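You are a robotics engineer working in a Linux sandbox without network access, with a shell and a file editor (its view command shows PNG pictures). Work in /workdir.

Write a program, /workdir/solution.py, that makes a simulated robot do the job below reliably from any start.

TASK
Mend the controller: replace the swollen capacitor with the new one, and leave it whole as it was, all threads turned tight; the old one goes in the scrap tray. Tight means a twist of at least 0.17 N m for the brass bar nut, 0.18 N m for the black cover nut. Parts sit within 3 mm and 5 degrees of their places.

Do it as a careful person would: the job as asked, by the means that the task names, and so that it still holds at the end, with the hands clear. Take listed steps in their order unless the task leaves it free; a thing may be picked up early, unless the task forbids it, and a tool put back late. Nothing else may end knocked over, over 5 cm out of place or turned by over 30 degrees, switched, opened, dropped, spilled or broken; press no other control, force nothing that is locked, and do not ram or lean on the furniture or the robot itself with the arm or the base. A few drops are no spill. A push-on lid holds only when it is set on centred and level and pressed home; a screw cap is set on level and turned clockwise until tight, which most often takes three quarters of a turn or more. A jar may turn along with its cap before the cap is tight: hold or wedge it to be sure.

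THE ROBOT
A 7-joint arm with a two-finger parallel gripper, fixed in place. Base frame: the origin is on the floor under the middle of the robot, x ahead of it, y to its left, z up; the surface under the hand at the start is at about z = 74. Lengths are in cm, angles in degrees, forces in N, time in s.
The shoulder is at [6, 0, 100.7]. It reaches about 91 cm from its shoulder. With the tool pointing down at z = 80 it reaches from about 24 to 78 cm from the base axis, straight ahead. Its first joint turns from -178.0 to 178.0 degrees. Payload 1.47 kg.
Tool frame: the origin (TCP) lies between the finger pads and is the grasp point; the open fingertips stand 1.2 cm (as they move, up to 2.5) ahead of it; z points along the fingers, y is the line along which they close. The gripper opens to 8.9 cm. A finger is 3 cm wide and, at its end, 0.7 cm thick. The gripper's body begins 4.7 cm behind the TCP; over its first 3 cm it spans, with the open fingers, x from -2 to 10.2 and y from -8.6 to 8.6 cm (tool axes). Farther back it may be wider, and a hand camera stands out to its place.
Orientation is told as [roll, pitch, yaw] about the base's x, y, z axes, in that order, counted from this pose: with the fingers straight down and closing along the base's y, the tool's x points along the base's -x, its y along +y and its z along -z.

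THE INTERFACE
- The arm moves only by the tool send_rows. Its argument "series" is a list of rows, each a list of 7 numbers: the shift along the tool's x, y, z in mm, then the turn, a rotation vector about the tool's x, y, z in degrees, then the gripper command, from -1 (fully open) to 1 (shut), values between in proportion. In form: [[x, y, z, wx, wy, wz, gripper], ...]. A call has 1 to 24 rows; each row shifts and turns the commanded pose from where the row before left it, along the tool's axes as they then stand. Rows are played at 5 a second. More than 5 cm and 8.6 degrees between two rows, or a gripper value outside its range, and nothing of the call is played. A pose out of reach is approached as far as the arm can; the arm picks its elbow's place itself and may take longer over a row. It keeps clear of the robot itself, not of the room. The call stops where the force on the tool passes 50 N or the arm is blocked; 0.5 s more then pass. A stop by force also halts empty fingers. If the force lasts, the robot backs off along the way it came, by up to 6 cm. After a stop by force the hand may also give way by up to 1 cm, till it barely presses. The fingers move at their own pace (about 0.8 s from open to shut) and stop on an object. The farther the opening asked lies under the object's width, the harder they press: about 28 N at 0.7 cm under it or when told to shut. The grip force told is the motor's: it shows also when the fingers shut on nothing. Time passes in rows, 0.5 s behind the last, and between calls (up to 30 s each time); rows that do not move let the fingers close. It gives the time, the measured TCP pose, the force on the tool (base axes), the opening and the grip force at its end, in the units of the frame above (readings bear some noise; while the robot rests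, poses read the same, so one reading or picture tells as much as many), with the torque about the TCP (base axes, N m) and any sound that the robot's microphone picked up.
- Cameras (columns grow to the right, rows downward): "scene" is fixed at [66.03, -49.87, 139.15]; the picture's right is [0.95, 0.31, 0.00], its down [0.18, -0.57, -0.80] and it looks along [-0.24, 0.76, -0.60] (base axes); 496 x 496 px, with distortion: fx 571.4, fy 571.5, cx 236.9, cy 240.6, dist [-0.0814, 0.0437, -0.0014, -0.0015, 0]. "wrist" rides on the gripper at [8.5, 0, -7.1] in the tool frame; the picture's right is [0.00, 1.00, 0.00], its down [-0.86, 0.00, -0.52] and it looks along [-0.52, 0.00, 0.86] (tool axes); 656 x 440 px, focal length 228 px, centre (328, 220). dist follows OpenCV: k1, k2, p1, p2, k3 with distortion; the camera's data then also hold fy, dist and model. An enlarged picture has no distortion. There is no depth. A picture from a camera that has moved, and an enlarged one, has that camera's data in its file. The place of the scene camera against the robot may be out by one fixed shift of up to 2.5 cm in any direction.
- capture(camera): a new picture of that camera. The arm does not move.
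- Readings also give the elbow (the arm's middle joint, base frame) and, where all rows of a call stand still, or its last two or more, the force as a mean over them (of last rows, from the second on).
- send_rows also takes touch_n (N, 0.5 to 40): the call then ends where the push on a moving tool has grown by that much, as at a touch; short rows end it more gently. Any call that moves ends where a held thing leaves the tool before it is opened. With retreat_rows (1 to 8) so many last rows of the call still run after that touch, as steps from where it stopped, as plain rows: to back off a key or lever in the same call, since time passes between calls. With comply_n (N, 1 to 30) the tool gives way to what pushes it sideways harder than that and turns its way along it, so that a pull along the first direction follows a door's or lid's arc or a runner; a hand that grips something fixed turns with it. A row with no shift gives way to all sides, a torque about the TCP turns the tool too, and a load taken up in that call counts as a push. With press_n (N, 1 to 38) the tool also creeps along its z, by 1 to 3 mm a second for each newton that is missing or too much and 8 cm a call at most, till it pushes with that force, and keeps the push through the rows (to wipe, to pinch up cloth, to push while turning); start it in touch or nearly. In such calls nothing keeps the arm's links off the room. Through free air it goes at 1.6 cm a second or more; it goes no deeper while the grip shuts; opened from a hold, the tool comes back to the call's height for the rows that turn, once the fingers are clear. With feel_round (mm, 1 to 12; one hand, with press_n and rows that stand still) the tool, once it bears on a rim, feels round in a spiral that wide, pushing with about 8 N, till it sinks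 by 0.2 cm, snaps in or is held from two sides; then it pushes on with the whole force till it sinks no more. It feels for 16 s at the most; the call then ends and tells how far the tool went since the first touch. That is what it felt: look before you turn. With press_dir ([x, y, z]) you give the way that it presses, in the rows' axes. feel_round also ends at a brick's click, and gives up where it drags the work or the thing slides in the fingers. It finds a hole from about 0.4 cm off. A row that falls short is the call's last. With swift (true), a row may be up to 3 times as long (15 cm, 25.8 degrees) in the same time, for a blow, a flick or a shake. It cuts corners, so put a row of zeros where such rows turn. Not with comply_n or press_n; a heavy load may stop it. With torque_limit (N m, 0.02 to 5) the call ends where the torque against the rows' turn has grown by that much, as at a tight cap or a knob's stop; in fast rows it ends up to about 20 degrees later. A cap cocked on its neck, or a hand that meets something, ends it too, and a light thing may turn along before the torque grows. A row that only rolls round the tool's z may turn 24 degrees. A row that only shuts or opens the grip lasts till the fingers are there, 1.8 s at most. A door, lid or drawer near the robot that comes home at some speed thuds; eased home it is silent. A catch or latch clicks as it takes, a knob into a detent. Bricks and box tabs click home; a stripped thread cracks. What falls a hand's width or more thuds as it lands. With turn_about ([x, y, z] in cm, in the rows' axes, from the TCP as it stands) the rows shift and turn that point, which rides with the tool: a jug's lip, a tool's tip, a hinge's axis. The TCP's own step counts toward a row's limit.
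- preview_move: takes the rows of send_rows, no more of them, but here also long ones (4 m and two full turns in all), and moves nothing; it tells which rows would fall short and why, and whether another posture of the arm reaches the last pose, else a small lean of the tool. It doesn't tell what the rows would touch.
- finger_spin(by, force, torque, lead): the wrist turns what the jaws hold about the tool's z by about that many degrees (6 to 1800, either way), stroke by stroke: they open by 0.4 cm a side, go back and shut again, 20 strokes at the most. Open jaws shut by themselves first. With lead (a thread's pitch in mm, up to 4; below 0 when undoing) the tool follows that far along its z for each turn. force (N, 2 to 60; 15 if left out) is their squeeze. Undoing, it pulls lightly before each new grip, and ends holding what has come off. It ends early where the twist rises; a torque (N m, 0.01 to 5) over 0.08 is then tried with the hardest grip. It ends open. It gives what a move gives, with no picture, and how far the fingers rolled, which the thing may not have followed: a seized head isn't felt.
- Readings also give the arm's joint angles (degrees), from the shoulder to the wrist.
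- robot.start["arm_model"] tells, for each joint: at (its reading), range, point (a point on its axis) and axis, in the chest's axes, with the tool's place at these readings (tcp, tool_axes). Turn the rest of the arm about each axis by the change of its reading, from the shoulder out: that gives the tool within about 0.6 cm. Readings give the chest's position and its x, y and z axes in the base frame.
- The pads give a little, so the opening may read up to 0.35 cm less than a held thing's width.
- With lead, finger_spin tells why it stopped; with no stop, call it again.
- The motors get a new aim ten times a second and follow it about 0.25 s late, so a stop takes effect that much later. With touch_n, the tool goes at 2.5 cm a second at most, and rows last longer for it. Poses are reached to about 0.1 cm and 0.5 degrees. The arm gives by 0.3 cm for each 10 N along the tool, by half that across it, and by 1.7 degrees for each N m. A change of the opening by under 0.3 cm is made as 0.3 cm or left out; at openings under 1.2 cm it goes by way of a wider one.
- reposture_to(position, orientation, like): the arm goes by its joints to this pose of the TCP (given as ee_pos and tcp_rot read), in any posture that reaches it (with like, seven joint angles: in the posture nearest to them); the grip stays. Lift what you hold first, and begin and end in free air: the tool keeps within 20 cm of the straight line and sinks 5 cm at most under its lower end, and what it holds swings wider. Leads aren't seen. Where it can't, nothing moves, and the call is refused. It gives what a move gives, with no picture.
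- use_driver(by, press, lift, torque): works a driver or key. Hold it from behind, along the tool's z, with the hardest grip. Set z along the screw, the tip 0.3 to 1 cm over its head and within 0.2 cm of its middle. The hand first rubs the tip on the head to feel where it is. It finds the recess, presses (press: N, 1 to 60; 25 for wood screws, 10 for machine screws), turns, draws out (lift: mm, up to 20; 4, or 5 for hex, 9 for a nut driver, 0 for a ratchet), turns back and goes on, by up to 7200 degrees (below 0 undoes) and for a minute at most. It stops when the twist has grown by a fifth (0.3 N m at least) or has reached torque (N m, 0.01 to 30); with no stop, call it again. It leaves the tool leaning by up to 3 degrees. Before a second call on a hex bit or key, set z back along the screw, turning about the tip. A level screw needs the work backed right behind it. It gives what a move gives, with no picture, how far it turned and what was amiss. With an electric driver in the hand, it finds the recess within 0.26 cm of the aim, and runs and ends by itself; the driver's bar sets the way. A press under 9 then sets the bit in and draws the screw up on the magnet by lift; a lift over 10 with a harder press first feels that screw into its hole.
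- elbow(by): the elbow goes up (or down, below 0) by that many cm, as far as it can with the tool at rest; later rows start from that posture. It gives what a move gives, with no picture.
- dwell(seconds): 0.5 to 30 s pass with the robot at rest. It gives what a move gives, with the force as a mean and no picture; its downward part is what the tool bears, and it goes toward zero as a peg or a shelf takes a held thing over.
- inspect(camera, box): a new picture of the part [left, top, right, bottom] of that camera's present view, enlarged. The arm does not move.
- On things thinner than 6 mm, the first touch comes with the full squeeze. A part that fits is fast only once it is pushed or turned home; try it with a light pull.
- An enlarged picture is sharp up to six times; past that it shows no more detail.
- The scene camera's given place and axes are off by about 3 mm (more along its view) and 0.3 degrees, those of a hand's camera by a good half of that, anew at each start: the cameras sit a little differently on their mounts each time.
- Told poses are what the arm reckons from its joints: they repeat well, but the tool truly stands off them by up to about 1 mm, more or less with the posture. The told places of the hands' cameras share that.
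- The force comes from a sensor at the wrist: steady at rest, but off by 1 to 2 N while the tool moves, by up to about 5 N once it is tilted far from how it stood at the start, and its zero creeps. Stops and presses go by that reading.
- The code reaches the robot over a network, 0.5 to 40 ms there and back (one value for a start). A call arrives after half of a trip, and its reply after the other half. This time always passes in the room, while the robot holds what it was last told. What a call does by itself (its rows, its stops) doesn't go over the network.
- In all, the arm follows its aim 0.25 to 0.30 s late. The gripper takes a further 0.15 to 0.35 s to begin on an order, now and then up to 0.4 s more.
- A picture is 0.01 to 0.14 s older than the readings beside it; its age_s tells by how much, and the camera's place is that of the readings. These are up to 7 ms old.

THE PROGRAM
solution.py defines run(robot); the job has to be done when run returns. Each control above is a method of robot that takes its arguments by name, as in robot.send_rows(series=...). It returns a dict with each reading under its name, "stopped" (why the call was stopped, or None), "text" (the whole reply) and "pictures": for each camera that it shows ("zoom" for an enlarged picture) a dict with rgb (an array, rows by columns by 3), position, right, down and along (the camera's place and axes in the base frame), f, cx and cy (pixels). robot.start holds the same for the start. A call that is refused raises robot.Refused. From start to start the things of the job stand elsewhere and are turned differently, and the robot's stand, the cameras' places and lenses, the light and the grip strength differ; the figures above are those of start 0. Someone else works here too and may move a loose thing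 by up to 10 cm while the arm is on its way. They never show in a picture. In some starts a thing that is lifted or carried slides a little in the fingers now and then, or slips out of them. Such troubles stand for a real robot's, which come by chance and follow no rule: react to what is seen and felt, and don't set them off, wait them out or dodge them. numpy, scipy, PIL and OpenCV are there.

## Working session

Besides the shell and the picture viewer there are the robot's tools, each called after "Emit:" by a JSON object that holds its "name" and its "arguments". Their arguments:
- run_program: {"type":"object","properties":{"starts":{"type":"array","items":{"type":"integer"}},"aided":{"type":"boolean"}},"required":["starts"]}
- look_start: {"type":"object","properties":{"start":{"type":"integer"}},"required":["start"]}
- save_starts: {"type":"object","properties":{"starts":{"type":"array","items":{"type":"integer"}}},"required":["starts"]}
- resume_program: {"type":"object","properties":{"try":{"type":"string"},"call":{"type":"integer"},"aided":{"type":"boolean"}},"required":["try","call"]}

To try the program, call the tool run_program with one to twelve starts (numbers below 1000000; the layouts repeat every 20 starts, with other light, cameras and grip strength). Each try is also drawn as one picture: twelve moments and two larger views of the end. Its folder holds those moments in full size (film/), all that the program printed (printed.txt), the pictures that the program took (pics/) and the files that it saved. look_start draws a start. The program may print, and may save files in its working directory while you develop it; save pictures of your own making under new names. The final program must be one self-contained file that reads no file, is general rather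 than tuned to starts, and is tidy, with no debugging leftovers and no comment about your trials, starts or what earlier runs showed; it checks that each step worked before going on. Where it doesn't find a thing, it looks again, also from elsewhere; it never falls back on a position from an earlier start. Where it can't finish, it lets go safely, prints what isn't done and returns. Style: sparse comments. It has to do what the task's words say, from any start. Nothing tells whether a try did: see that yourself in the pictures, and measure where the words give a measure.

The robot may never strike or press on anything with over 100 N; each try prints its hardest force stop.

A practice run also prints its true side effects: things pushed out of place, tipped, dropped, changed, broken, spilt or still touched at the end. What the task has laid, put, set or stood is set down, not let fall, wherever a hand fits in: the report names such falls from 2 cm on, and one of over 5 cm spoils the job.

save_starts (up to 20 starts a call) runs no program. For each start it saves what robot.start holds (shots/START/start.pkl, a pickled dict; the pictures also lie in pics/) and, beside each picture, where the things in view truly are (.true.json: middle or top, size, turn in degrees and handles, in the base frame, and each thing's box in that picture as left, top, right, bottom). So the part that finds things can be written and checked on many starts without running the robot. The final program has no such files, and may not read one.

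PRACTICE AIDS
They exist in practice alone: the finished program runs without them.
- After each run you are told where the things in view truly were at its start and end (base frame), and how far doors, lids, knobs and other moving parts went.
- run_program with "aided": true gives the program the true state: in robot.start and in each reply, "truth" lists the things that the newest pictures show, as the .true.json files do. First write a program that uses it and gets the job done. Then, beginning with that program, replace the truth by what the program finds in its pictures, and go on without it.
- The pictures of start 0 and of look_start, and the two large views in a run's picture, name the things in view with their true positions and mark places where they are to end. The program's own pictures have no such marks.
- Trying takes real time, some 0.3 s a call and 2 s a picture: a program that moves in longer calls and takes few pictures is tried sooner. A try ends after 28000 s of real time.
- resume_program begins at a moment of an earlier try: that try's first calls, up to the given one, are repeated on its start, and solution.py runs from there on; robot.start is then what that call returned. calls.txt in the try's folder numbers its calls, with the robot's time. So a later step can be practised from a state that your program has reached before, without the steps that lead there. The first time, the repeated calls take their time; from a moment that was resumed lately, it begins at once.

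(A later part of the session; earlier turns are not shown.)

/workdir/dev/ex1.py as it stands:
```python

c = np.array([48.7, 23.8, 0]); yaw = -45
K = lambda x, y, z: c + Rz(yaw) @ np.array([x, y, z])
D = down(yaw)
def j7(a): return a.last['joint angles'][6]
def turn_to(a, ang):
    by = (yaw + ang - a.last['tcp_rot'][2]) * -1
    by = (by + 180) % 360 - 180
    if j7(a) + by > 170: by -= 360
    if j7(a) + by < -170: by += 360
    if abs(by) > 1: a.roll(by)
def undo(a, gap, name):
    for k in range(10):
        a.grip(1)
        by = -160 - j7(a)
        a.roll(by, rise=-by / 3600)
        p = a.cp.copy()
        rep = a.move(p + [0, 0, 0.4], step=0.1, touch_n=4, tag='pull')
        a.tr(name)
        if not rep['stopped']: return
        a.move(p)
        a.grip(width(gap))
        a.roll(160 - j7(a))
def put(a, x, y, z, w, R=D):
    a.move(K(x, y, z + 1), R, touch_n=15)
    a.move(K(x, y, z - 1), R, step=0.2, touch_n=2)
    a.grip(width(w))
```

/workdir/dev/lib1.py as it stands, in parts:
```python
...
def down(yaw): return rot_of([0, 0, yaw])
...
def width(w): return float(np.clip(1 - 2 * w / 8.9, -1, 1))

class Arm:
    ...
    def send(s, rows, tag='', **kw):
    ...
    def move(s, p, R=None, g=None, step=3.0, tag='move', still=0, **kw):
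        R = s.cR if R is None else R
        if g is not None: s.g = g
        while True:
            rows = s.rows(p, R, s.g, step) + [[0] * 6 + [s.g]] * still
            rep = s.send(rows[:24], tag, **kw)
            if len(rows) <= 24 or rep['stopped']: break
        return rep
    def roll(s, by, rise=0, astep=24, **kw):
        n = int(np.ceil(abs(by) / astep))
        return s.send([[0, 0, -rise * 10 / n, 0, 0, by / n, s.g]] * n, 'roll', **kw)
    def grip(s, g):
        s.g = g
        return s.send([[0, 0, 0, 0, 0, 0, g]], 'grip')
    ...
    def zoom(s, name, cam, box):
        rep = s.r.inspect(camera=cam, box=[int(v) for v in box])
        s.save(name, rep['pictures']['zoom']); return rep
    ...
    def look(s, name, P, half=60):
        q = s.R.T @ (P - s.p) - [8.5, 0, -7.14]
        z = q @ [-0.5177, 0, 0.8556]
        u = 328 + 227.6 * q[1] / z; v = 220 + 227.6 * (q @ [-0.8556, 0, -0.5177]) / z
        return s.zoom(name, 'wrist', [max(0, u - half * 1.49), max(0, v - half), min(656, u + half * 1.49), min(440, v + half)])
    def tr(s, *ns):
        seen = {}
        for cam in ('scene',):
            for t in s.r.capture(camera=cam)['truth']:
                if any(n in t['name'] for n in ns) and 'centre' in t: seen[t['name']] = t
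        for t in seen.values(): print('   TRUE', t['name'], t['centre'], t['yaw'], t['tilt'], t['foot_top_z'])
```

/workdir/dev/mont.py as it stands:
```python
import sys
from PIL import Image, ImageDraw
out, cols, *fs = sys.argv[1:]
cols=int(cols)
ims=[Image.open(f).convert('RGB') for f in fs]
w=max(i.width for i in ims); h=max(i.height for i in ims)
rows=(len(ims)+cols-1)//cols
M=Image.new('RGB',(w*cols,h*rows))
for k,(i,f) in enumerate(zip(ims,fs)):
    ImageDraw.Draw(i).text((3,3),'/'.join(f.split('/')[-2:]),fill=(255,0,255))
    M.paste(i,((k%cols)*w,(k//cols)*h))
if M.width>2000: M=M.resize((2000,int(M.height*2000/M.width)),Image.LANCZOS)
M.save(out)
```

```bash
cd /workdir; cd runs/007_start0; cut -c1-200 printed.txt; python3 ../../dev/mont.py ../../pics/a.png 3 b1s.png b2s.png bar0.png bar1.png bar2.png bar3.png cap0.png cap0s.png
```

```text
move t 3.4 [52.55, 19.97, 100.06] [0.1, 0.1, -44.9] err [-0.4  0.6  0.6] [0.1 0.  0.1] F [-0.2, 0.1, 0.0] T [-0.01, -0.02, -0.01] w 4.64 0.1 j7 -113.2 
roll t 7.1 [52.56, 19.98, 100.08] [0.0, 0.0, 41.9] err [-0.3  0.7  0.8] [ 0.  -0.   0.1] F [-0.2, 0.0, -0.1] T [0.01, -0.03, -0.01] w 4.64 0.1 j7 158.6 
move t 8.5 [52.62, 19.95, 89.0] [0.1, 0.0, 41.8] err [0.3 0.4 0. ] [ 0.1  0.1 -0. ] F [-0.4, 0.2, 0.1] T [-0.03, -0.06, 0.0] w 4.64 0.1 j7 155.5 
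move t 9.6 [52.61, 19.9, 87.43] [0.0, 0.0, 41.9] err [ 0.2 -0.1  0.3] [ 0.  -0.   0.1] F [-0.1, 0.1, 0.2] T [-0.01, -0.02, -0.01] w 4.64 0.0 j7 154.8 
grip t 11.5 [52.56, 19.95, 87.45] [0.1, 0.0, 41.9] err [-0.3  0.4  0.5] [0.1 0.1 0.1] F [-0.38, 0.33, 0.25] T [0.25, 0.24, -0.01] w 3.2 27.9 j7 154.8 
roll t 14.9 [52.57, 19.94, 87.54] [0.1, 0.0, -3.4] err [-0.2  0.3  0.5] [ 0.1 -0.  -0. ] F [-0.4, -0.1, -0.3] T [0.03, -0.01, -0.03] w 3.2 28.2 j7 -151.9 
pull t 16.1 [52.57, 19.94, 87.54] [0.1, 0.0, -3.5] err [-0.2  0.3  0. ] [ 0.1 -0.  -0.1] F [-0.6, -0.2, -0.7] T [0.01, -0.01, 0.02] w 3.2 28.0 j7 -151.8 stopped in row 4: the force on the tool changed
   TRUE black cover nut [52.6, 19.9, 85.6] -90.0 0 [84.6, 86.6]
move t 16.9 [52.57, 19.94, 87.54] [0.1, 0.0, -3.5] err [-0.2  0.3  0.5] [ 0.1 -0.  -0.1] F [-0.4, -0.1, 0.0] T [0.03, 0.0, 0.01] w 3.2 27.9 j7 -151.8 
grip t 17.8 [52.58, 19.94, 87.54] [0.1, 0.0, -3.5] err [-0.1  0.3  0.5] [ 0.1 -0.  -0.1] F [-0.12, -0.07, -0.05] T [0.02, 0.0, -0.01] w 4.0 0.1 j7 -151.8 
roll t 21.1 [52.61, 19.97, 87.45] [0.0, -0.1, 44.9] err [ 0.2  0.6 -0.4] [ 0.1 -0.1  0.1] F [0.0, -0.2, 0.0] T [0.03, -0.01, -0.01] w 4.0 0.1 j7 152.7 
grip t 22.3 [52.58, 19.96, 87.46] [0.0, -0.1, 44.9] err [-0.1  0.5 -0.3] [ 0.1 -0.1  0.1] F [-0.73, 0.19, 0.27] T [0.06, 0.01, 0.01] w 3.08 27.6 j7 152.6 
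roll t 25.6 [52.57, 19.94, 87.57] [-0.1, -0.1, -2.3] err [-0.2  0.3 -0. ] [-0.1 -0.1  0.3] F [-0.2, 0.1, -1.7] T [-0.01, 0.01, 0.01] w 3.08 27.8 j7 -152.5 
pull t 27.0 [52.57, 19.94, 87.57] [-0.1, -0.1, -2.4] err [-0.2  0.3  0. ] [-0.1 -0.1  0.2] F [-1.2, -0.5, 0.0] T [-0.01, 0.04, 0.02] w 3.08 28.3 j7 -152.4 stopped in row 4: the force on the tool chang
   TRUE black cover nut [52.6, 19.9, 85.7] -138.0 0 [84.7, 86.7]
move t 27.8 [52.57, 19.94, 87.57] [-0.1, -0.1, -2.4] err [-0.2  0.3 -0. ] [-0.1 -0.1  0.2] F [-0.72, -0.38, -0.07] T [0.0, 0.04, 0.02] w 3.08 28.2 j7 -152.4 
grip t 29.1 [52.58, 19.94, 87.59] [-0.1, -0.1, -2.4] err [-0.1  0.3  0.2] [-0.1 -0.1  0.2] F [-0.11, -0.12, -0.3] T [0.01, 0.03, 0.0] w 4.0 0.0 j7 -152.4 
roll t 32.5 [52.61, 19.91, 87.55] [-0.2, 0.0, 45.1] err [ 0.2 -0.  -0.2] [-0.1 -0.1  0.1] F [0.0, -0.2, -0.1] T [0.04, 0.0, 0.0] w 4.0 0.0 j7 152.9 
grip t 33.6 [52.57, 19.96, 87.57] [-0.1, 0.0, 45.2] err [-0.2  0.5 -0. ] [-0.1 -0.1  0.2] F [-0.62, 0.25, 0.42] T [0.04, 0.03, 0.01] w 3.2 28.2 j7 152.8 
roll t 37.0 [52.6, 19.95, 87.65] [-0.2, 0.1, -2.0] err [ 0.1  0.4 -0.1] [-0.2  0.1  0.2] F [0.2, -0.1, -1.6] T [0.0, 0.0, -0.01] w 3.2 27.9 j7 -152.8 
pull t 38.4 [52.6, 19.95, 87.65] [-0.2, 0.1, -2.1] err [0.1 0.4 0. ] [-0.2  0.1  0.1] F [-0.7, -0.5, 0.0] T [0.0, 0.03, 0.03] w 3.2 28.0 j7 -152.7 stopped in row 5: the force on the tool changed by as
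   TRUE black cover nut [52.6, 19.9, 85.8] 175.0 0 [84.8, 86.8]
move t 39.2 [52.6, 19.95, 87.65] [-0.2, 0.1, -2.1] err [ 0.1  0.4 -0.1] [-0.2  0.1  0.1] F [-0.4, -0.4, 0.0] T [0.02, 0.01, 0.02] w 3.2 28.0 j7 -152.7 
grip t 40.3 [52.61, 19.97, 87.68] [-0.2, 0.1, -2.1] err [0.2 0.6 0.2] [-0.2  0.1  0.1] F [-0.06, -0.17, -0.11] T [0.01, 0.0, 0.0] w 4.0 0.1 j7 -152.7 
roll t 43.6 [52.6, 19.9, 87.67] [0.0, -0.1, 45.0] err [ 0.1 -0.1  0.1] [ 0.1 -0.1 -0.1] F [0.1, -0.1, 0.1] T [0.02, 0.01, -0.02] w 4.0 0.1 j7 152.8 
grip t 45.0 [52.56, 19.94, 87.67] [0.1, -0.1, 45.1] err [-0.3  0.3  0.1] [0.1 0.  0. ] F [-0.56, 0.35, 0.35] T [0.03, 0.04, -0.03] w 3.16 28.0 j7 152.8 
roll t 48.4 [52.57, 19.95, 87.75] [-0.2, 0.1, -1.9] err [-0.2  0.4  0. ] [-0.2  0.1  0.2] F [-2.3, -1.1, -1.4] T [-0.02, 0.01, -0.01] w 3.12 28.2 j7 -152.9 
pull t 49.8 [52.57, 19.95, 87.75] [-0.3, 0.1, -2.0] err [-0.2  0.4  0. ] [-0.3  0.1  0.1] F [-1.4, -0.8, 0.1] T [-0.05, 0.06, 0.01] w 3.12 27.9 j7 -152.6 stopped in row 5: the force on the tool change
   TRUE black cover nut [52.6, 19.9, 85.8] 128.0 0 [84.8, 86.8]
move t 50.6 [52.57, 19.95, 87.75] [-0.3, 0.1, -2.1] err [-0.2  0.4  0. ] [-0.3  0.1  0. ] F [-1.1, -0.54, 0.08] T [-0.06, 0.03, 0.0] w 3.12 27.8 j7 -152.6 
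grip t 51.7 [52.65, 20.0, 87.78] [0.0, 0.1, -2.1] err [0.6 0.9 0.3] [ 0.   0.1 -0. ] F [-0.53, -0.27, 0.06] T [0.04, 0.0, 0.0] w 4.04 0.0 j7 -152.9 
roll t 55.1 [52.66, 19.95, 87.79] [-0.2, -0.1, 44.9] err [0.7 0.4 0.4] [-0.1 -0.2 -0.1] F [0.3, -0.2, 0.1] T [0.04, 0.04, -0.01] w 4.04 0.1 j7 153.3 
grip t 56.2 [52.62, 20.0, 87.79] [-0.1, -0.1, 44.9] err [0.3 0.9 0.4] [-0.  -0.1 -0.1] F [-0.35, 0.28, 0.62] T [0.06, 0.05, -0.01] w 3.16 27.5 j7 153.3 
roll t 59.6 [52.62, 19.96, 87.88] [-0.2, 0.0, -1.6] err [0.3 0.5 0.4] [-0.2  0.   0.1] F [0.3, -0.1, 0.0] T [0.0, 0.0, -0.01] w 3.16 27.6 j7 -153.2 
pull t 60.8 [52.62, 19.96, 87.88] [-0.2, 0.0, -1.8] err [0.3 0.5 0. ] [-0.2  0.  -0.1] F [-0.1, -0.1, -0.6] T [-0.02, 0.01, 0.02] w 3.16 27.8 j7 -153.1 stopped in row 4: the force on the tool changed 
   TRUE black cover nut [52.6, 19.9, 85.9] 82.0 0 [84.9, 86.9]
move t 61.6 [52.62, 19.96, 87.88] [-0.2, 0.0, -1.8] err [0.3 0.5 0.4] [-0.2  0.  -0.1] F [0.0, -0.2, 0.1] T [0.01, 0.01, 0.01] w 3.16 28.2 j7 -153.1 
grip t 63.1 [52.61, 19.96, 87.88] [-0.2, 0.0, -1.8] err [0.2 0.5 0.4] [-0.2  0.  -0.1] F [0.02, -0.02, 0.05] T [0.0, -0.01, -0.01] w 3.96 0.0 j7 -153.1 
roll t 66.4 [52.58, 19.93, 87.81] [0.0, -0.1, 44.9] err [-0.1  0.2 -0.3] [ 0.1 -0.1 -0.3] F [0.2, -0.1, 0.1] T [0.03, 0.03, 0.0] w 3.96 0.0 j7 153.2 
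grip t 67.8 [52.63, 19.98, 87.85] [0.1, -0.1, 45.5] err [0.4 0.7 0.1] [0.1 0.  0.3] F [0.19, 0.31, 0.14] T [0.06, 0.03, -0.02] w 3.16 28.0 j7 152.6 
roll t 71.1 [52.62, 19.93, 87.95] [0.0, -0.1, -2.1] err [0.3 0.2 0.3] [-0.  -0.1  0.1] F [0.4, 0.1, 0.1] T [0.01, 0.03, -0.02] w 3.16 27.9 j7 -152.9 
pull t 72.3 [52.62, 19.93, 87.95] [0.0, -0.1, -2.2] err [0.3 0.2 0. ] [-0.  -0.1  0. ] F [-0.1, -0.3, -0.5] T [0.02, 0.02, 0.02] w 3.16 27.6 j7 -152.8 stopped in row 4: the force on the tool changed b
   TRUE black cover nut [52.6, 19.9, 86.0] 34.0 0 [85.0, 87.0]
move t 73.1 [52.62, 19.93, 87.95] [0.0, -0.1, -2.2] err [0.3 0.2 0.3] [-0.  -0.1  0. ] F [0.1, -0.2, 0.1] T [0.02, 0.03, 0.02] w 3.16 27.6 j7 -152.8 
grip t 74.6 [52.62, 19.93, 87.94] [0.0, -0.1, -2.2] err [0.3 0.2 0.2] [-0.  -0.1  0. ] F [0.13, -0.19, 0.09] T [0.03, 0.02, 0.0] w 3.96 0.0 j7 -152.8 
roll t 77.9 [52.61, 19.96, 87.89] [-0.1, -0.1, 45.0] err [ 0.2  0.5 -0.3] [-0.  -0.1 -0. ] F [0.0, -0.2, 0.2] T [0.04, 0.0, -0.01] w 3.96 0.0 j7 153.2 
grip t 79.1 [52.6, 19.96, 87.9] [-0.1, -0.1, 45.1] err [ 0.1  0.5 -0.2] [ 0.  -0.1  0.1] F [-0.19, 0.15, 0.27] T [0.04, 0.04, -0.01] w 3.12 28.2 j7 153.2 
roll t 82.4 [52.66, 19.94, 88.08] [0.1, 0.1, -1.3] err [0.7 0.3 0.7] [0.1 0.1 0.5] F [-0.1, -0.3, -0.1] T [0.04, 0.05, 0.0] w 3.12 27.9 j7 -153.9 
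pull t 84.0 [52.59, 19.92, 88.42] [0.0, 0.2, -1.5] err [0.  0.1 0.1] [0.  0.2 0.3] F [0.3, -0.1, -0.1] T [0.03, 0.04, 0.0] w 3.12 28.0 j7 -153.8 
   TRUE black cover nut [52.6, 19.9, 86.5] -13.0 0 [85.5, 87.5]
move t 84.7 [52.63, 19.92, 91.02] [0.0, 0.2, -1.5] err [0.4 0.1 0.2] [0.  0.2 0.3] F [0.3, 0.0, -0.3] T [0.01, 0.05, 0.0] w 3.12 28.3 j7 -154.1 
roll t 85.7 [52.66, 19.88, 91.05] [0.0, 0.3, -45.2] err [ 0.7 -0.3  0.5] [0.2 0.2 0.1] F [0.2, -0.1, -0.5] T [0.02, 0.02, -0.02] w 3.12 27.8 j7 -111.1 
move t 88.2 [25.35, 28.7, 91.02] [0.0, 0.2, -45.0] err [-0.2 -0.5  0.2] [0.1 0.1 0. ] F [0.2, -0.3, 0.1] T [0.04, 0.03, -0.02] w 3.12 27.7 j7 -87.2 
move t 93.7 [25.35, 28.7, 78.83] [0.0, 0.2, -44.9] err [-0.2 -0.5  0.3] [0.1 0.1 0.1] F [0.3, -0.1, -0.1] T [0.01, 0.04, -0.01] w 3.12 28.1 j7 -81.1 
move t 95.7 [25.33, 28.73, 77.77] [0.0, 0.2, -44.9] err [-0.4 -0.2  0. ] [0.1 0.1 0.1] F [0.3, 0.0, 0.5] T [0.04, 0.01, -0.01] w 3.12 28.2 j7 -79.6 stopped in row 8: the force on the tool changed by a
grip t 96.9 [25.33, 28.73, 77.76] [0.0, 0.2, -44.9] err [-0.4 -0.2 -0.1] [0.1 0.1 0.1] F [0.2, -0.13, 0.19] T [0.03, 0.03, -0.01] w 4.64 0.1 j7 -79.6 
move t 98.4 [25.33, 28.72, 91.04] [0.1, 0.2, -44.9] err [-0.4 -0.3  0.4] [0.2 0.1 0.1] F [0.0, -0.4, 0.1] T [0.07, 0.0, 0.0] w 4.64 0.1 j7 -87.2 
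move t 100.7 [47.3, 25.14, 91.03] [0.0, 0.3, -44.9] err [ 0.1 -0.7  0.3] [0.2 0.2 0.1] F [0.2, -0.1, 0.1] T [0.02, 0.03, -0.03] w 3.04 0.0 j7 -103.0 
move t 102.7 [47.31, 25.18, 87.44] [0.0, 0.3, -44.9] err [ 0.2 -0.3  0.4] [0.2 0.2 0.1] F [0.3, -0.1, 0.1] T [0.02, 0.03, -0.01] w 3.04 0.0 j7 -102.4 
grip t 104.0 [47.3, 25.17, 87.44] [0.0, 0.2, -44.9] err [ 0.1 -0.4  0.4] [0.1 0.1 0.1] F [0.25, -0.06, 0.22] T [-0.06, 0.12, -0.09] w 1.4 28.0 j7 -102.4 
move t 105.6 [47.29, 25.17, 89.1] [0.0, 0.3, -44.9] err [ 0.  -0.4  1. ] [0.2 0.2 0.1] F [0.1, -0.4, -2.5] T [0.1, 0.04, -0.03] w 1.4 27.7 j7 -102.8 
move t 107.5 [47.27, 25.15, 98.53] [-0.1, 0.1, -45.0] err [-0.2 -0.6  0.3] [0.  0.1 0. ] F [0.4, -0.4, -3.2] T [0.02, 0.07, -0.03] w 1.4 28.1 j7 -103.4 
move t 110.0 [29.44, 42.9, 98.5] [0.1, 0.2, -44.8] err [-1.7  0.1 -0. ] [0.2 0.1 0.2] F [-0.2, -0.3, -2.7] T [0.09, 0.03, -0.02] w 1.4 27.7 j7 -72.9 
move t 114.8 [29.5, 42.83, 87.95] [0.2, 0.2, -44.9] err [-1.1 -0.6  0.5] [0.3 0.  0.1] F [0.1, 0.0, -2.6] T [0.04, 0.05, -0.01] w 1.4 27.6 j7 -69.8 
move t 116.8 [29.5, 42.88, 86.83] [0.1, 0.2, -44.8] err [-1.1 -0.1  0. ] [0.2 0.1 0.2] F [-0.1, -0.5, -1.8] T [-0.01, 0.19, 0.06] w 1.4 28.1 j7 -69.2 stopped in row 8: the force on the tool changed by
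grip t 118.2 [29.5, 42.88, 86.84] [0.1, 0.2, -44.8] err [-1.1 -0.1  0.1] [0.2 0.1 0.2] F [0.19, -0.02, -0.61] T [0.02, 0.03, -0.01] w 2.96 0.0 j7 -69.2 
move t 119.1 [29.53, 42.83, 92.0] [0.1, 0.2, -44.8] err [-0.8 -0.6 -0. ] [0.2 0.1 0.2] F [0.5, 0.1, -0.1] T [0.0, 0.07, -0.01] w 2.96 0.1 j7 -71.4 
   TRUE controller cover [30.9, 41.5, 80.5] -45.0 0 [74.9, 86.1]
   TRUE black cover nut [25.3, 28.8, 75.9] -56.0 0 [74.9, 76.9]
move t 121.5 [43.15, 21.27, 92.03] [0.1, 0.3, -44.8] err [ 0.4 -0.6  0.3] [0.3 0.1 0.2] F [0.3, 0.3, -0.3] T [-0.03, 0.04, -0.01] w 3.56 0.0 j7 -106.6 
roll t 122.8 [43.14, 21.31, 92.0] [0.1, 0.0, -135.2] err [ 0.3 -0.2 -0. ] [-0.1 -0.1 -0. ] F [0.0, 0.0, 0.0] T [0.02, -0.01, -0.01] w 3.56 0.1 j7 -16.0 
move t 126.7 [43.1, 21.29, 83.66] [0.0, 0.0, -134.9] err [-0.1 -0.4  0.1] [0.  0.  0.3] F [0.1, 0.0, 0.1] T [0.01, 0.01, -0.01] w 3.56 0.1 j7 -14.0 
grip t 127.8 [43.07, 21.32, 83.65] [0.0, 0.0, -134.9] err [-0.4 -0.1  0. ] [0.  0.  0.3] F [-0.43, 0.36, 0.26] T [0.0, 0.01, 0.05] w 2.48 27.9 j7 -14.0 
grip t 129.3 [43.12, 21.33, 83.67] [0.0, 0.0, -134.9] err [0.1 0.  0.2] [0.  0.  0.3] F [-0.18, 0.08, 0.12] T [0.02, 0.02, -0.02] w 3.0 0.0 j7 -14.0 
roll t 131.5 [43.25, 21.8, 83.79] [0.2, -0.5, 51.1] err [1.4 4.7 1.4] [ 0.5 -0.2  0.3] F [2.0, 7.8, -1.4] T [0.14, 0.01, 0.1] w 3.0 0.1 j7 159.3 
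grip t 132.8 [43.1, 21.34, 83.71] [0.0, -0.2, 51.0] err [-0.1  0.1  0.6] [ 0.2 -0.1  0.2] F [0.81, 2.64, -0.42] T [0.0, 0.01, 0.0] w 0.0 22.4 j7 159.4 
roll t 136.2 [43.14, 21.38, 83.78] [0.0, 0.1, 10.5] err [0.3 0.5 0.4] [-0.   0.1  0.3] F [0.2, -0.1, 0.0] T [0.02, 0.02, -0.01] w 0.0 22.0 j7 -158.9 
pull t 137.7 [43.14, 21.34, 84.23] [0.0, 0.0, 10.2] err [0.3 0.1 0.9] [ 0. -0. -0.] F [0.1, 0.0, 0.0] T [0.02, 0.0, 0.0] w 0.0 22.2 j7 -158.9 
   TRUE brass bar nut [44.2, 18.5, 81.7] -23.0 0 [80.8, 82.5]
move t 138.5 [43.14, 21.34, 87.04] [0.0, 0.0, 10.2] err [0.3 0.1 0.4] [ 0. -0. -0.] F [-0.2, -0.1, 0.2] T [0.02, -0.03, 0.0] w 0.0 22.8 j7 -160.3 
roll t 139.6 [43.11, 21.32, 87.09] [-0.1, 0.0, -44.9] err [-0.  -0.1  0.9] [-0.1  0.1  0.1] F [0.2, 0.0, 0.1] T [0.01, 0.03, -0.01] w 0.0 22.6 j7 -105.2 
move t 141.2 [44.1, 9.27, 87.07] [0.0, 0.1, -44.7] err [-0.  -0.3  0.7] [0.1 0.1 0.3] F [0.2, -0.5, 0.1] T [0.09, 0.02, 0.01] w 0.0 23.1 j7 -123.2 
move t 145.0 [44.15, 9.28, 78.81] [-0.1, 0.0, -44.7] err [ 0.5 -0.2  0.1] [-0.1  0.1  0.3] F [0.1, 0.0, 0.1] T [0.02, 0.01, -0.01] w 0.0 22.6 j7 -120.0 
move t 147.5 [44.17, 9.32, 77.34] [-0.1, 0.0, -44.7] err [0.7 0.2 0. ] [-0.1  0.1  0.3] F [-0.2, 0.0, 0.5] T [0.0, -0.02, -0.01] w 0.0 23.1 j7 -119.1 stopped in row 10: the force on the tool changed b
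grip t 148.9 [44.17, 9.33, 77.35] [0.0, 0.0, -44.7] err [0.7 0.3 0.1] [0.  0.  0.3] F [-0.33, -0.32, 0.79] T [0.02, -0.02, -0.01] w 3.6 0.0 j7 -119.1 
move t 150.4 [44.11, 9.32, 90.0] [0.0, 0.0, -44.7] err [0.1 0.2 0. ] [0.  0.  0.3] F [-0.3, 0.0, -0.1] T [0.0, -0.05, -0.01] w 3.6 0.1 j7 -123.5 
move t 152.2 [46.06, 24.34, 90.0] [-0.1, 0.0, -44.8] err [-0.2  0.5  0. ] [-0.1  0.1  0.2] F [0.3, 0.3, 0.4] T [-0.02, 0.02, 0.0] w 2.6 0.0 j7 -102.3 
roll t 153.6 [46.1, 24.23, 90.02] [0.0, -0.1, -135.5] err [ 0.2 -0.6  0.2] [-0.1  0.1 -0.3] F [0.1, 0.3, -0.1] T [-0.02, 0.02, -0.01] w 2.6 0.2 j7 -12.1 
move t 156.5 [46.11, 24.28, 84.95] [0.0, -0.1, -135.2] err [ 0.3 -0.1  0. ] [-0.1  0.1  0. ] F [-0.6, 0.1, 1.3] T [-0.01, -0.02, -0.01] w 2.6 0.0 j7 -10.7 stopped in row 3: the force on the tool chang
grip t 157.9 [46.11, 24.28, 84.94] [0.0, -0.1, -135.2] err [ 0.3 -0.1 -0.1] [-0.1  0.1  0. ] F [-0.08, 0.1, 0.2] T [0.0, 0.0, 0.0] w 0.0 22.6 j7 -10.7 
move t 159.7 [46.11, 24.24, 86.97] [0.0, -0.1, -135.2] err [ 0.3 -0.5 -0.3] [-0.1  0.1  0. ] F [-0.2, 0.0, -0.1] T [0.01, -0.03, -0.02] w 0.0 22.4 j7 -11.5 
move t 161.4 [34.24, 19.16, 87.98] [0.0, -0.1, -135.2] err [ 0.4 -0.4 -0.2] [-0.1  0.1  0. ] F [0.1, 0.0, 0.1] T [0.01, 0.01, -0.01] w 0.0 22.2 j7 -16.2 
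roll t 162.7 [34.29, 19.22, 87.96] [0.1, -0.1, -44.8] err [ 0.9  0.2 -0.4] [ 0.  -0.1  0.2] F [0.2, 0.2, 0.3] T [-0.02, 0.01, 0.01] w 0.0 23.1 j7 -102.1 
move t 166.9 [34.26, 19.16, 78.94] [0.0, -0.1, -44.9] err [ 0.6 -0.4 -0.6] [-0.1 -0.1  0.1] F [0.1, 0.2, 0.1] T [-0.01, 0.0, 0.0] w 0.0 22.3 j7 -101.1 
move t 169.6 [34.27, 19.21, 77.33] [0.0, -0.1, -44.9] err [0.7 0.1 0. ] [-0.1 -0.1  0.1] F [0.0, -0.1, 0.8] T [0.01, 0.01, -0.01] w 0.0 22.3 j7 -100.8 stopped in row 11: the force on the tool changed 
grip t 170.8 [34.32, 19.2, 77.41] [0.1, -0.1, -44.9] err [ 1.2 -0.   0.8] [ 0.  -0.1  0.1] F [0.57, 0.66, 1.23] T [0.04, 0.0, -0.03] w 2.6 0.0 j7 -100.9 
move t 172.3 [34.21, 19.16, 89.94] [0.1, -0.1, -44.9] err [ 0.1 -0.4 -0.6] [ 0.  -0.1  0.1] F [-0.1, 0.0, 0.1] T [0.02, -0.02, -0.01] w 2.6 0.0 j7 -102.2 
   TRUE red clamp bar [47.0, 21.8, 81.4] -40.0 0 [80.4, 82.4]
   TRUE brass bar nut [44.2, 18.5, 81.7] -23.0 0 [80.8, 82.5]
   TRUE black cover nut [25.3, 28.8, 75.9] -56.0 0 [74.9, 76.9]
move t 173.9 [44.87, 25.59, 89.99] [0.0, -0.1, -44.9] err [ 0.6  0.2 -0.1] [-0.1 -0.1  0.1] F [0.3, 0.1, 0.2] T [0.0, 0.02, -0.01] w 6.0 0.1 j7 -101.4 
```

View /workdir/pics/a.png

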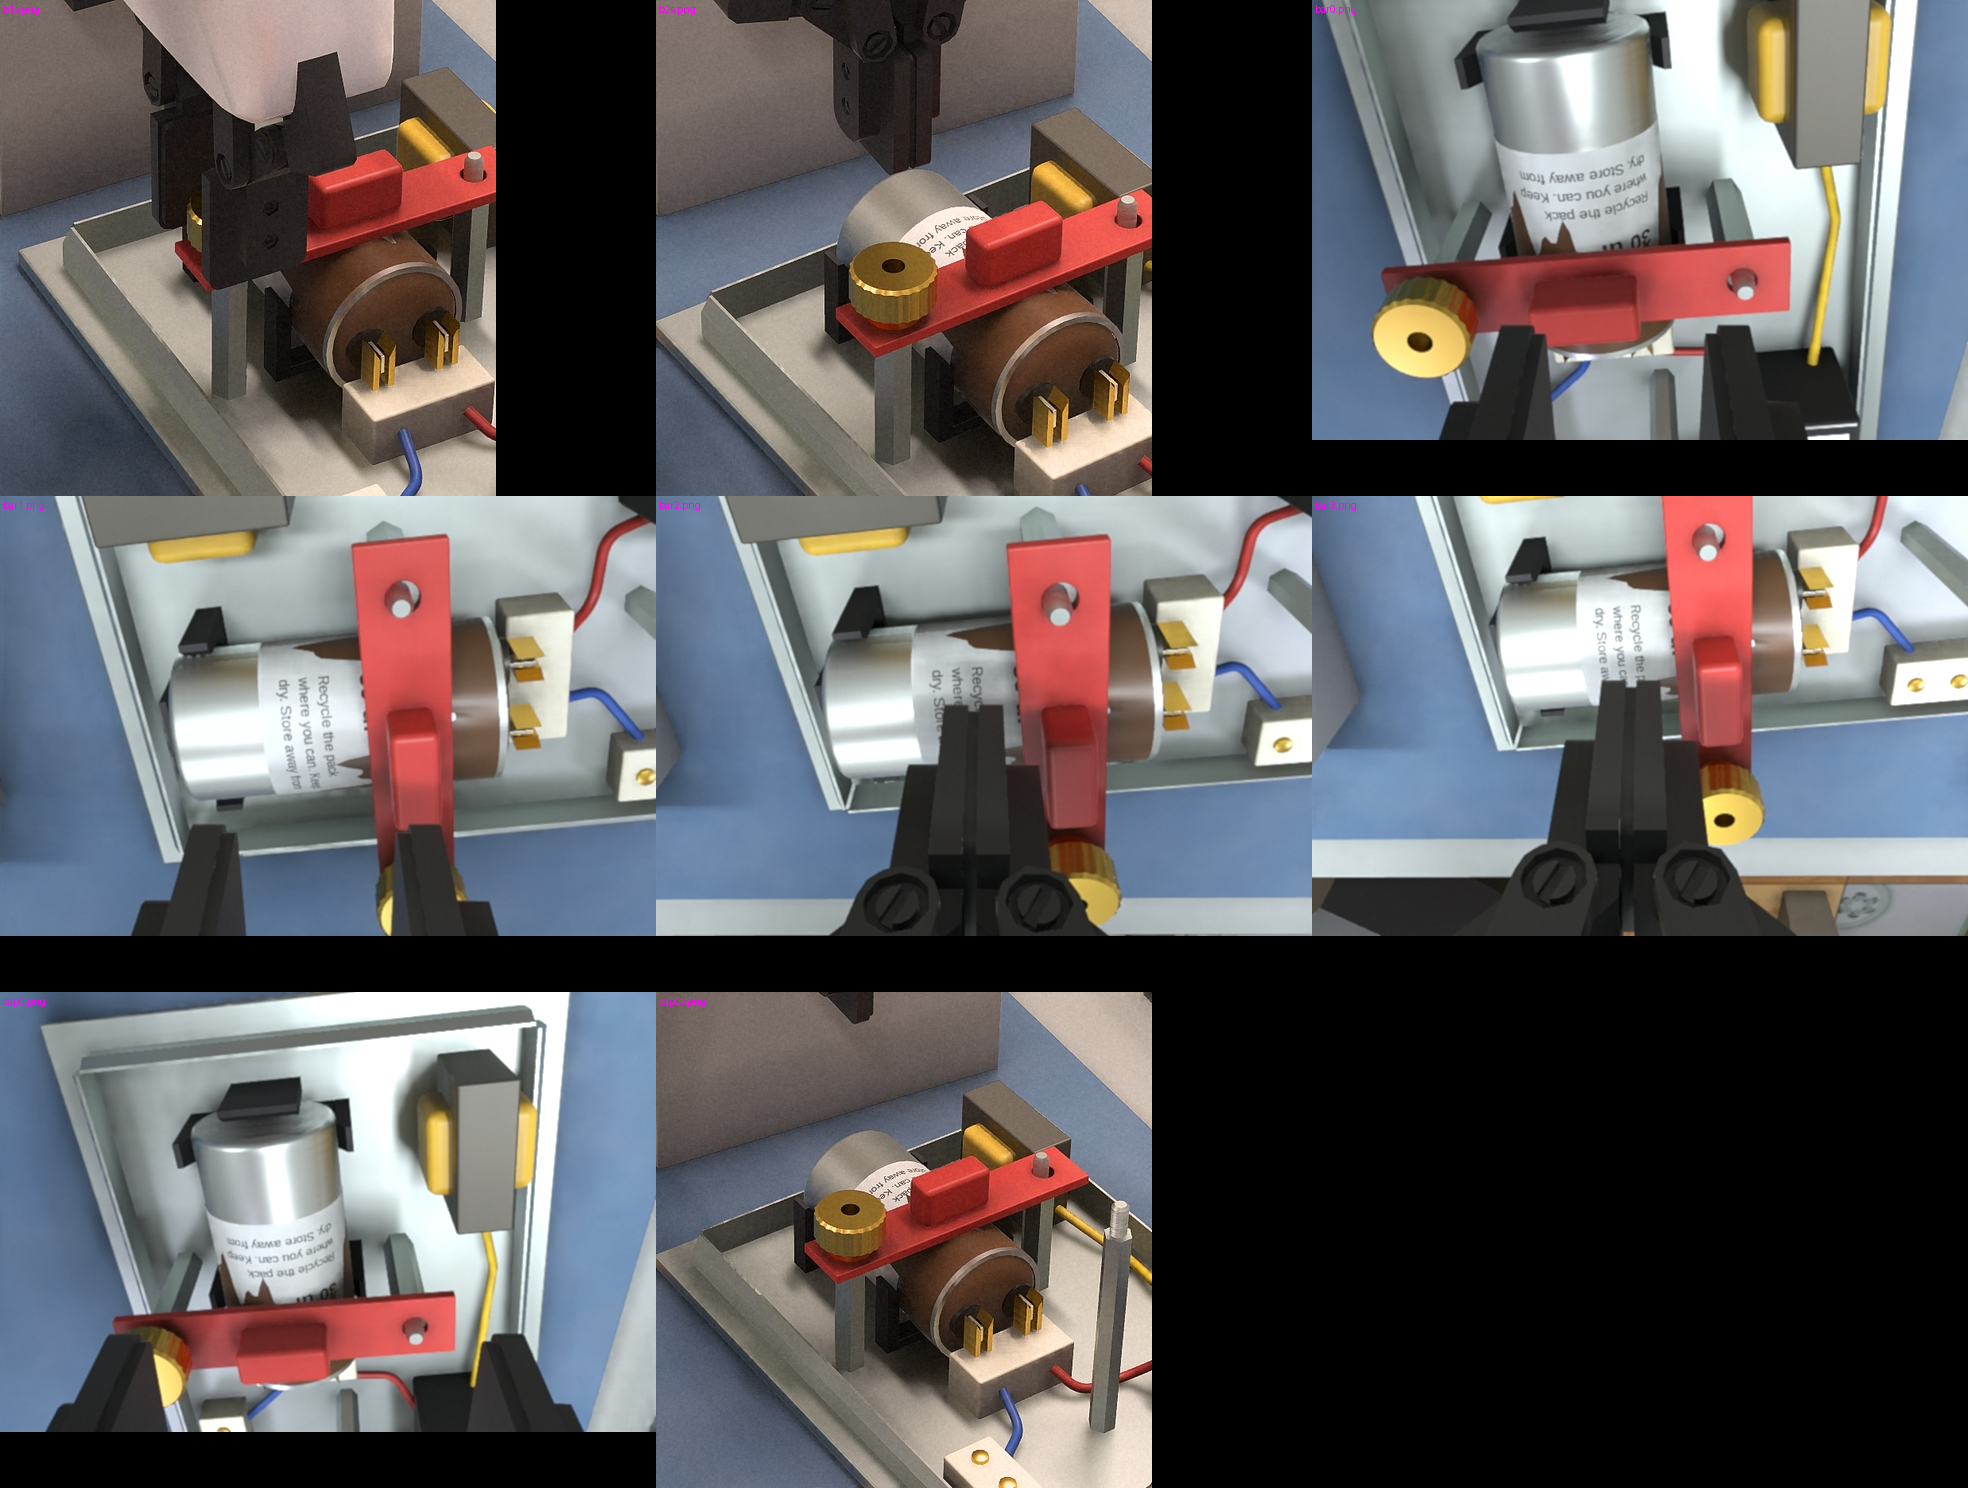

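```bash
cd /workdir; grep -E " (12[6-9]|13[01])\.[0-9] s" runs/007_start0/calls.txt; cat >> dev/ex1.py <<'EOF'
def stroke(a, by, gap, rise):
    n = 4
    z = [0] * 6
    rows = [z + [width(gap)]] + [[0, 0, 0, 0, 0, -by / n, width(gap)]] * n + [z + [1]] + [[0, 0, -rise * 10 / n, 0, 0, by / n, 1]] * n
    a.g = 1
    return rows
EOF
cat dev/lib1.py dev/ex1.py > solution.py; cat >> solution.py <<'EOF'

def run(robot):
    a = Arm(robot)
    a.cp = K(-2.2, -5.7, 83.65); a.cR = down(yaw - 90)
    a.roll(-42)
    for k in range(16):
        a.send(stroke(a, -84, 3.1, 84 / 3600) * 2, 'stroke')
        if k < 5: continue
        p = a.cp.copy()
        rep = a.move(p + [0, 0, 0.4], step=0.1, touch_n=4, tag='pull')
        a.tr('brass', 'chassis')
        if not rep['stopped']: break
        a.move(p, tag=None)
    a.move(K(-2.2, -5.7, 87))
    turn_to(a, 0)
    a.zoom('b2s', 'scene', [200, 200, 290, 290])
    a.move(K(7, -13.5, 87), D)
    put(a, 7, -13.5, 77.8, 3.6)
    a.move(K(7, -13.5, 90), D)
    a.move(K(-2.2, -1.5, 90), D, g=width(2.6))
    a.look('bar0', K(-2.2, -1.5, 81), 70)
    turn_to(a, -90)
    a.look('bar1', K(-2.2, -1.5, 81), 70)
    a.move(K(-2.2, -1.5, 83.55), touch_n=5)
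    a.grip(1)
    a.look('bar2', K(-2.2, -1.5, 81), 90)
    a.move(K(-2.2, -1.5, 87), step=0.4, touch_n=8)
    a.look('bar3', K(-2.2, -1.5, 84), 90)
    a.move(K(-7, -13.5, 88))
    turn_to(a, 0)
    put(a, -7, -13.5, 78, 2.6)
    a.move(K(-7, -13.5, 90), D)
    a.tr('bar', 'nut', 'chassis')
    a.move(K(-4, -1.5, 90), D, g=width(6))
    a.look('cap0', K(-4, -1.5, 80), 80)
    a.zoom('cap0s', 'scene', [200, 200, 310, 310])
EOF
```

```text
71 126.7 s send_rows
72 127.8 s send_rows
73 127.8 s inspect
74 129.3 s send_rows
75 131.5 s send_rows
```

Emit:
{"name": "resume_program", "arguments": {"try": "007_start0", "call": 72, "aided": true}}

```text
start 0: the program ran to its end; ended at 277 s after 64 calls; force stops 0; side effects: none; picture: runs/008_start0/film.png
truly, at the start (base frame, cm): new capacitor middle [68.2, 10.6, 77.5], turned 45.0 degrees; controller cover middle [48.7, 23.8, 81.1], turned -45.0 degrees; black cover nut middle [52.6, 19.9, 85.5], turned -45.0 degrees; scrap tray top [58.6, -0.9, 75.3], turned -45.0 degrees; blue kit board middle [45.8, 22.4, 76.0], turned -45.0 degrees; controller chassis middle [48.7, 23.8, 80.1], turned -45.0 degrees
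truly, at the end (base frame, cm): new capacitor middle [68.2, 10.6, 77.5], turned 45.0 degrees; red clamp bar middle [34.2, 19.2, 75.9], turned 45.0 degrees; controller cover middle [30.9, 41.5, 80.5], turned -45.0 degrees; brass bar nut middle [44.2, 9.3, 75.7], turned 65.0 degrees; black cover nut middle [25.3, 28.7, 75.9], turned -56.0 degrees; swollen capacitor middle [45.3, 25.1, 78.1], turned 45.0 degrees; scrap tray top [58.6, -1.0, 75.3], turned -45.0 degrees; controller chassis middle [48.7, 23.8, 80.1], turned -45.0 degrees; blue kit board middle [45.9, 22.4, 76.0], turned -45.0 degrees; controller leaflet middle [66.1, 43.1, 87.3], turned -50.0 degrees; scrap tray middle [58.6, -1.0, 76.6], turned -45.0 degrees
1, 0.1, -45.0] err [ 0.2  0.2 -0.1] [0.  0.1 0. ] F [0.03, 0.0, 0.09] T [0.02, -0.01, 0.0] w 3.56 0.1 j7 -119.6 
move t 253.0 [44.04, 9.3, 90.02] [-0.1, 0.0, -45.0] err [-0.6 -0.   0.2] [-0.1  0.1  0. ] F [-0.2, -0.1, 0.1] T [0.01, -0.02, -0.01] w 3.56 0.0 j7 -122.6 
move t 254.7 [46.12, 24.35, 89.94] [-0.1, -0.1, -45.0] err [ 0.4  0.6 -0.6] [-0.1 -0.  -0. ] F [0.3, 0.1, -0.3] T [0.0, 0.02, -0.01] w 2.56 0.0 j7 -102.3 
roll t 256.1 [46.12, 24.27, 90.01] [-0.1, -0.1, -135.0] err [ 0.4 -0.2  0.1] [ 0.   0.1 -0. ] F [0.1, 0.0, 0.2] T [0.01, 0.0, -0.02] w 2.56 0.0 j7 -12.9 
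move t 259.3 [46.09, 24.24, 83.48] [-0.1, -0.1, -134.9] err [ 0.1 -0.5 -0.7] [-0.   0.1  0.1] F [0.0, 0.0, 0.1] T [0.0, 0.0, -0.01] w 2.56 0.0 j7 -11.2 
grip t 260.6 [46.09, 24.24, 83.48] [-0.1, -0.2, -134.9] err [ 0.1 -0.5 -0.7] [-0.1  0.2  0.1] F [-0.01, -0.02, 0.17] T [0.02, -0.02, -0.01] w 1.2 27.1 j7 -11.2 
move t 263.0 [46.15, 24.25, 86.95] [-0.1, -0.2, -134.9] err [ 0.7 -0.4 -0.5] [-0.1  0.2  0.1] F [0.1, 0.0, -0.7] T [0.01, 0.01, 0.0] w 1.2 27.6 j7 -12.2 
move t 264.7 [34.22, 19.2, 87.94] [-0.1, -0.2, -134.9] err [ 0.2 -0.  -0.6] [-0.1  0.2  0.1] F [0.2, 0.2, -0.5] T [-0.01, 0.03, 0.0] w 1.2 27.8 j7 -15.8 
roll t 266.1 [34.28, 19.22, 87.96] [0.2, 0.1, -45.1] err [ 0.8  0.2 -0.4] [ 0.2 -0.1 -0. ] F [0.2, 0.1, -0.6] T [-0.01, 0.02, 0.0] w 1.2 27.9 j7 -101.3 
move t 270.2 [34.22, 19.21, 78.98] [0.1, 0.1, -44.9] err [ 0.2  0.1 -0.2] [0.1 0.  0.1] F [0.1, 0.1, -0.5] T [-0.01, 0.01, 0.0] w 1.2 27.8 j7 -101.3 
move t 272.1 [34.26, 19.22, 77.96] [0.1, 0.0, -44.9] err [0.6 0.2 0. ] [ 0.1 -0.1  0.1] F [0.0, 0.5, 0.0] T [-0.03, -0.01, 0.0] w 1.2 27.9 j7 -101.1 stopped in row 7: the force on the tool changed by as much as was asked; the commanded pose now lies on the row's line, as far along as the tool got
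grip t 273.4 [34.26, 19.22, 77.97] [0.1, 0.0, -44.9] err [0.6 0.2 0.1] [ 0.1 -0.1  0.1] F [0.07, 0.14, 0.03] T [0.0, 0.02, 0.0] w 2.6 0.1 j7 -101.1 
move t 274.9 [34.23, 19.19, 90.06] [0.2, 0.0, -44.9] err [ 0.3 -0.1  0.6] [ 0.1 -0.1  0.1] F [0.2, 0.1, 0.0] T [-0.02, 0.02, -0.01] w 2.6 0.1 j7 -101.6 
   TRUE red clamp bar [34.2, 19.2, 75.9] 45.0 0 [74.9, 76.9]
   TRUE brass bar nut [44.2, 9.3, 75.7] 65.0 0 [74.9, 76.6]
   TRUE black cover nut [25.3, 28.7, 75.9] -56.0 0 [74.9, 76.9]
   TRUE controller chassis [48.7, 23.8, 80.1] -45.0 0 [74.9, 85.3]
move t 276.5 [44.85, 25.5, 90.01] [0.0, 0.1, -44.9] err [ 0.4 -0.7  0.1] [0.1 0.1 0.1] F [0.2, 0.0, 0.1] T [0.01, 0.02, 0.0] w 6.0 0.0 j7 -101.8
```

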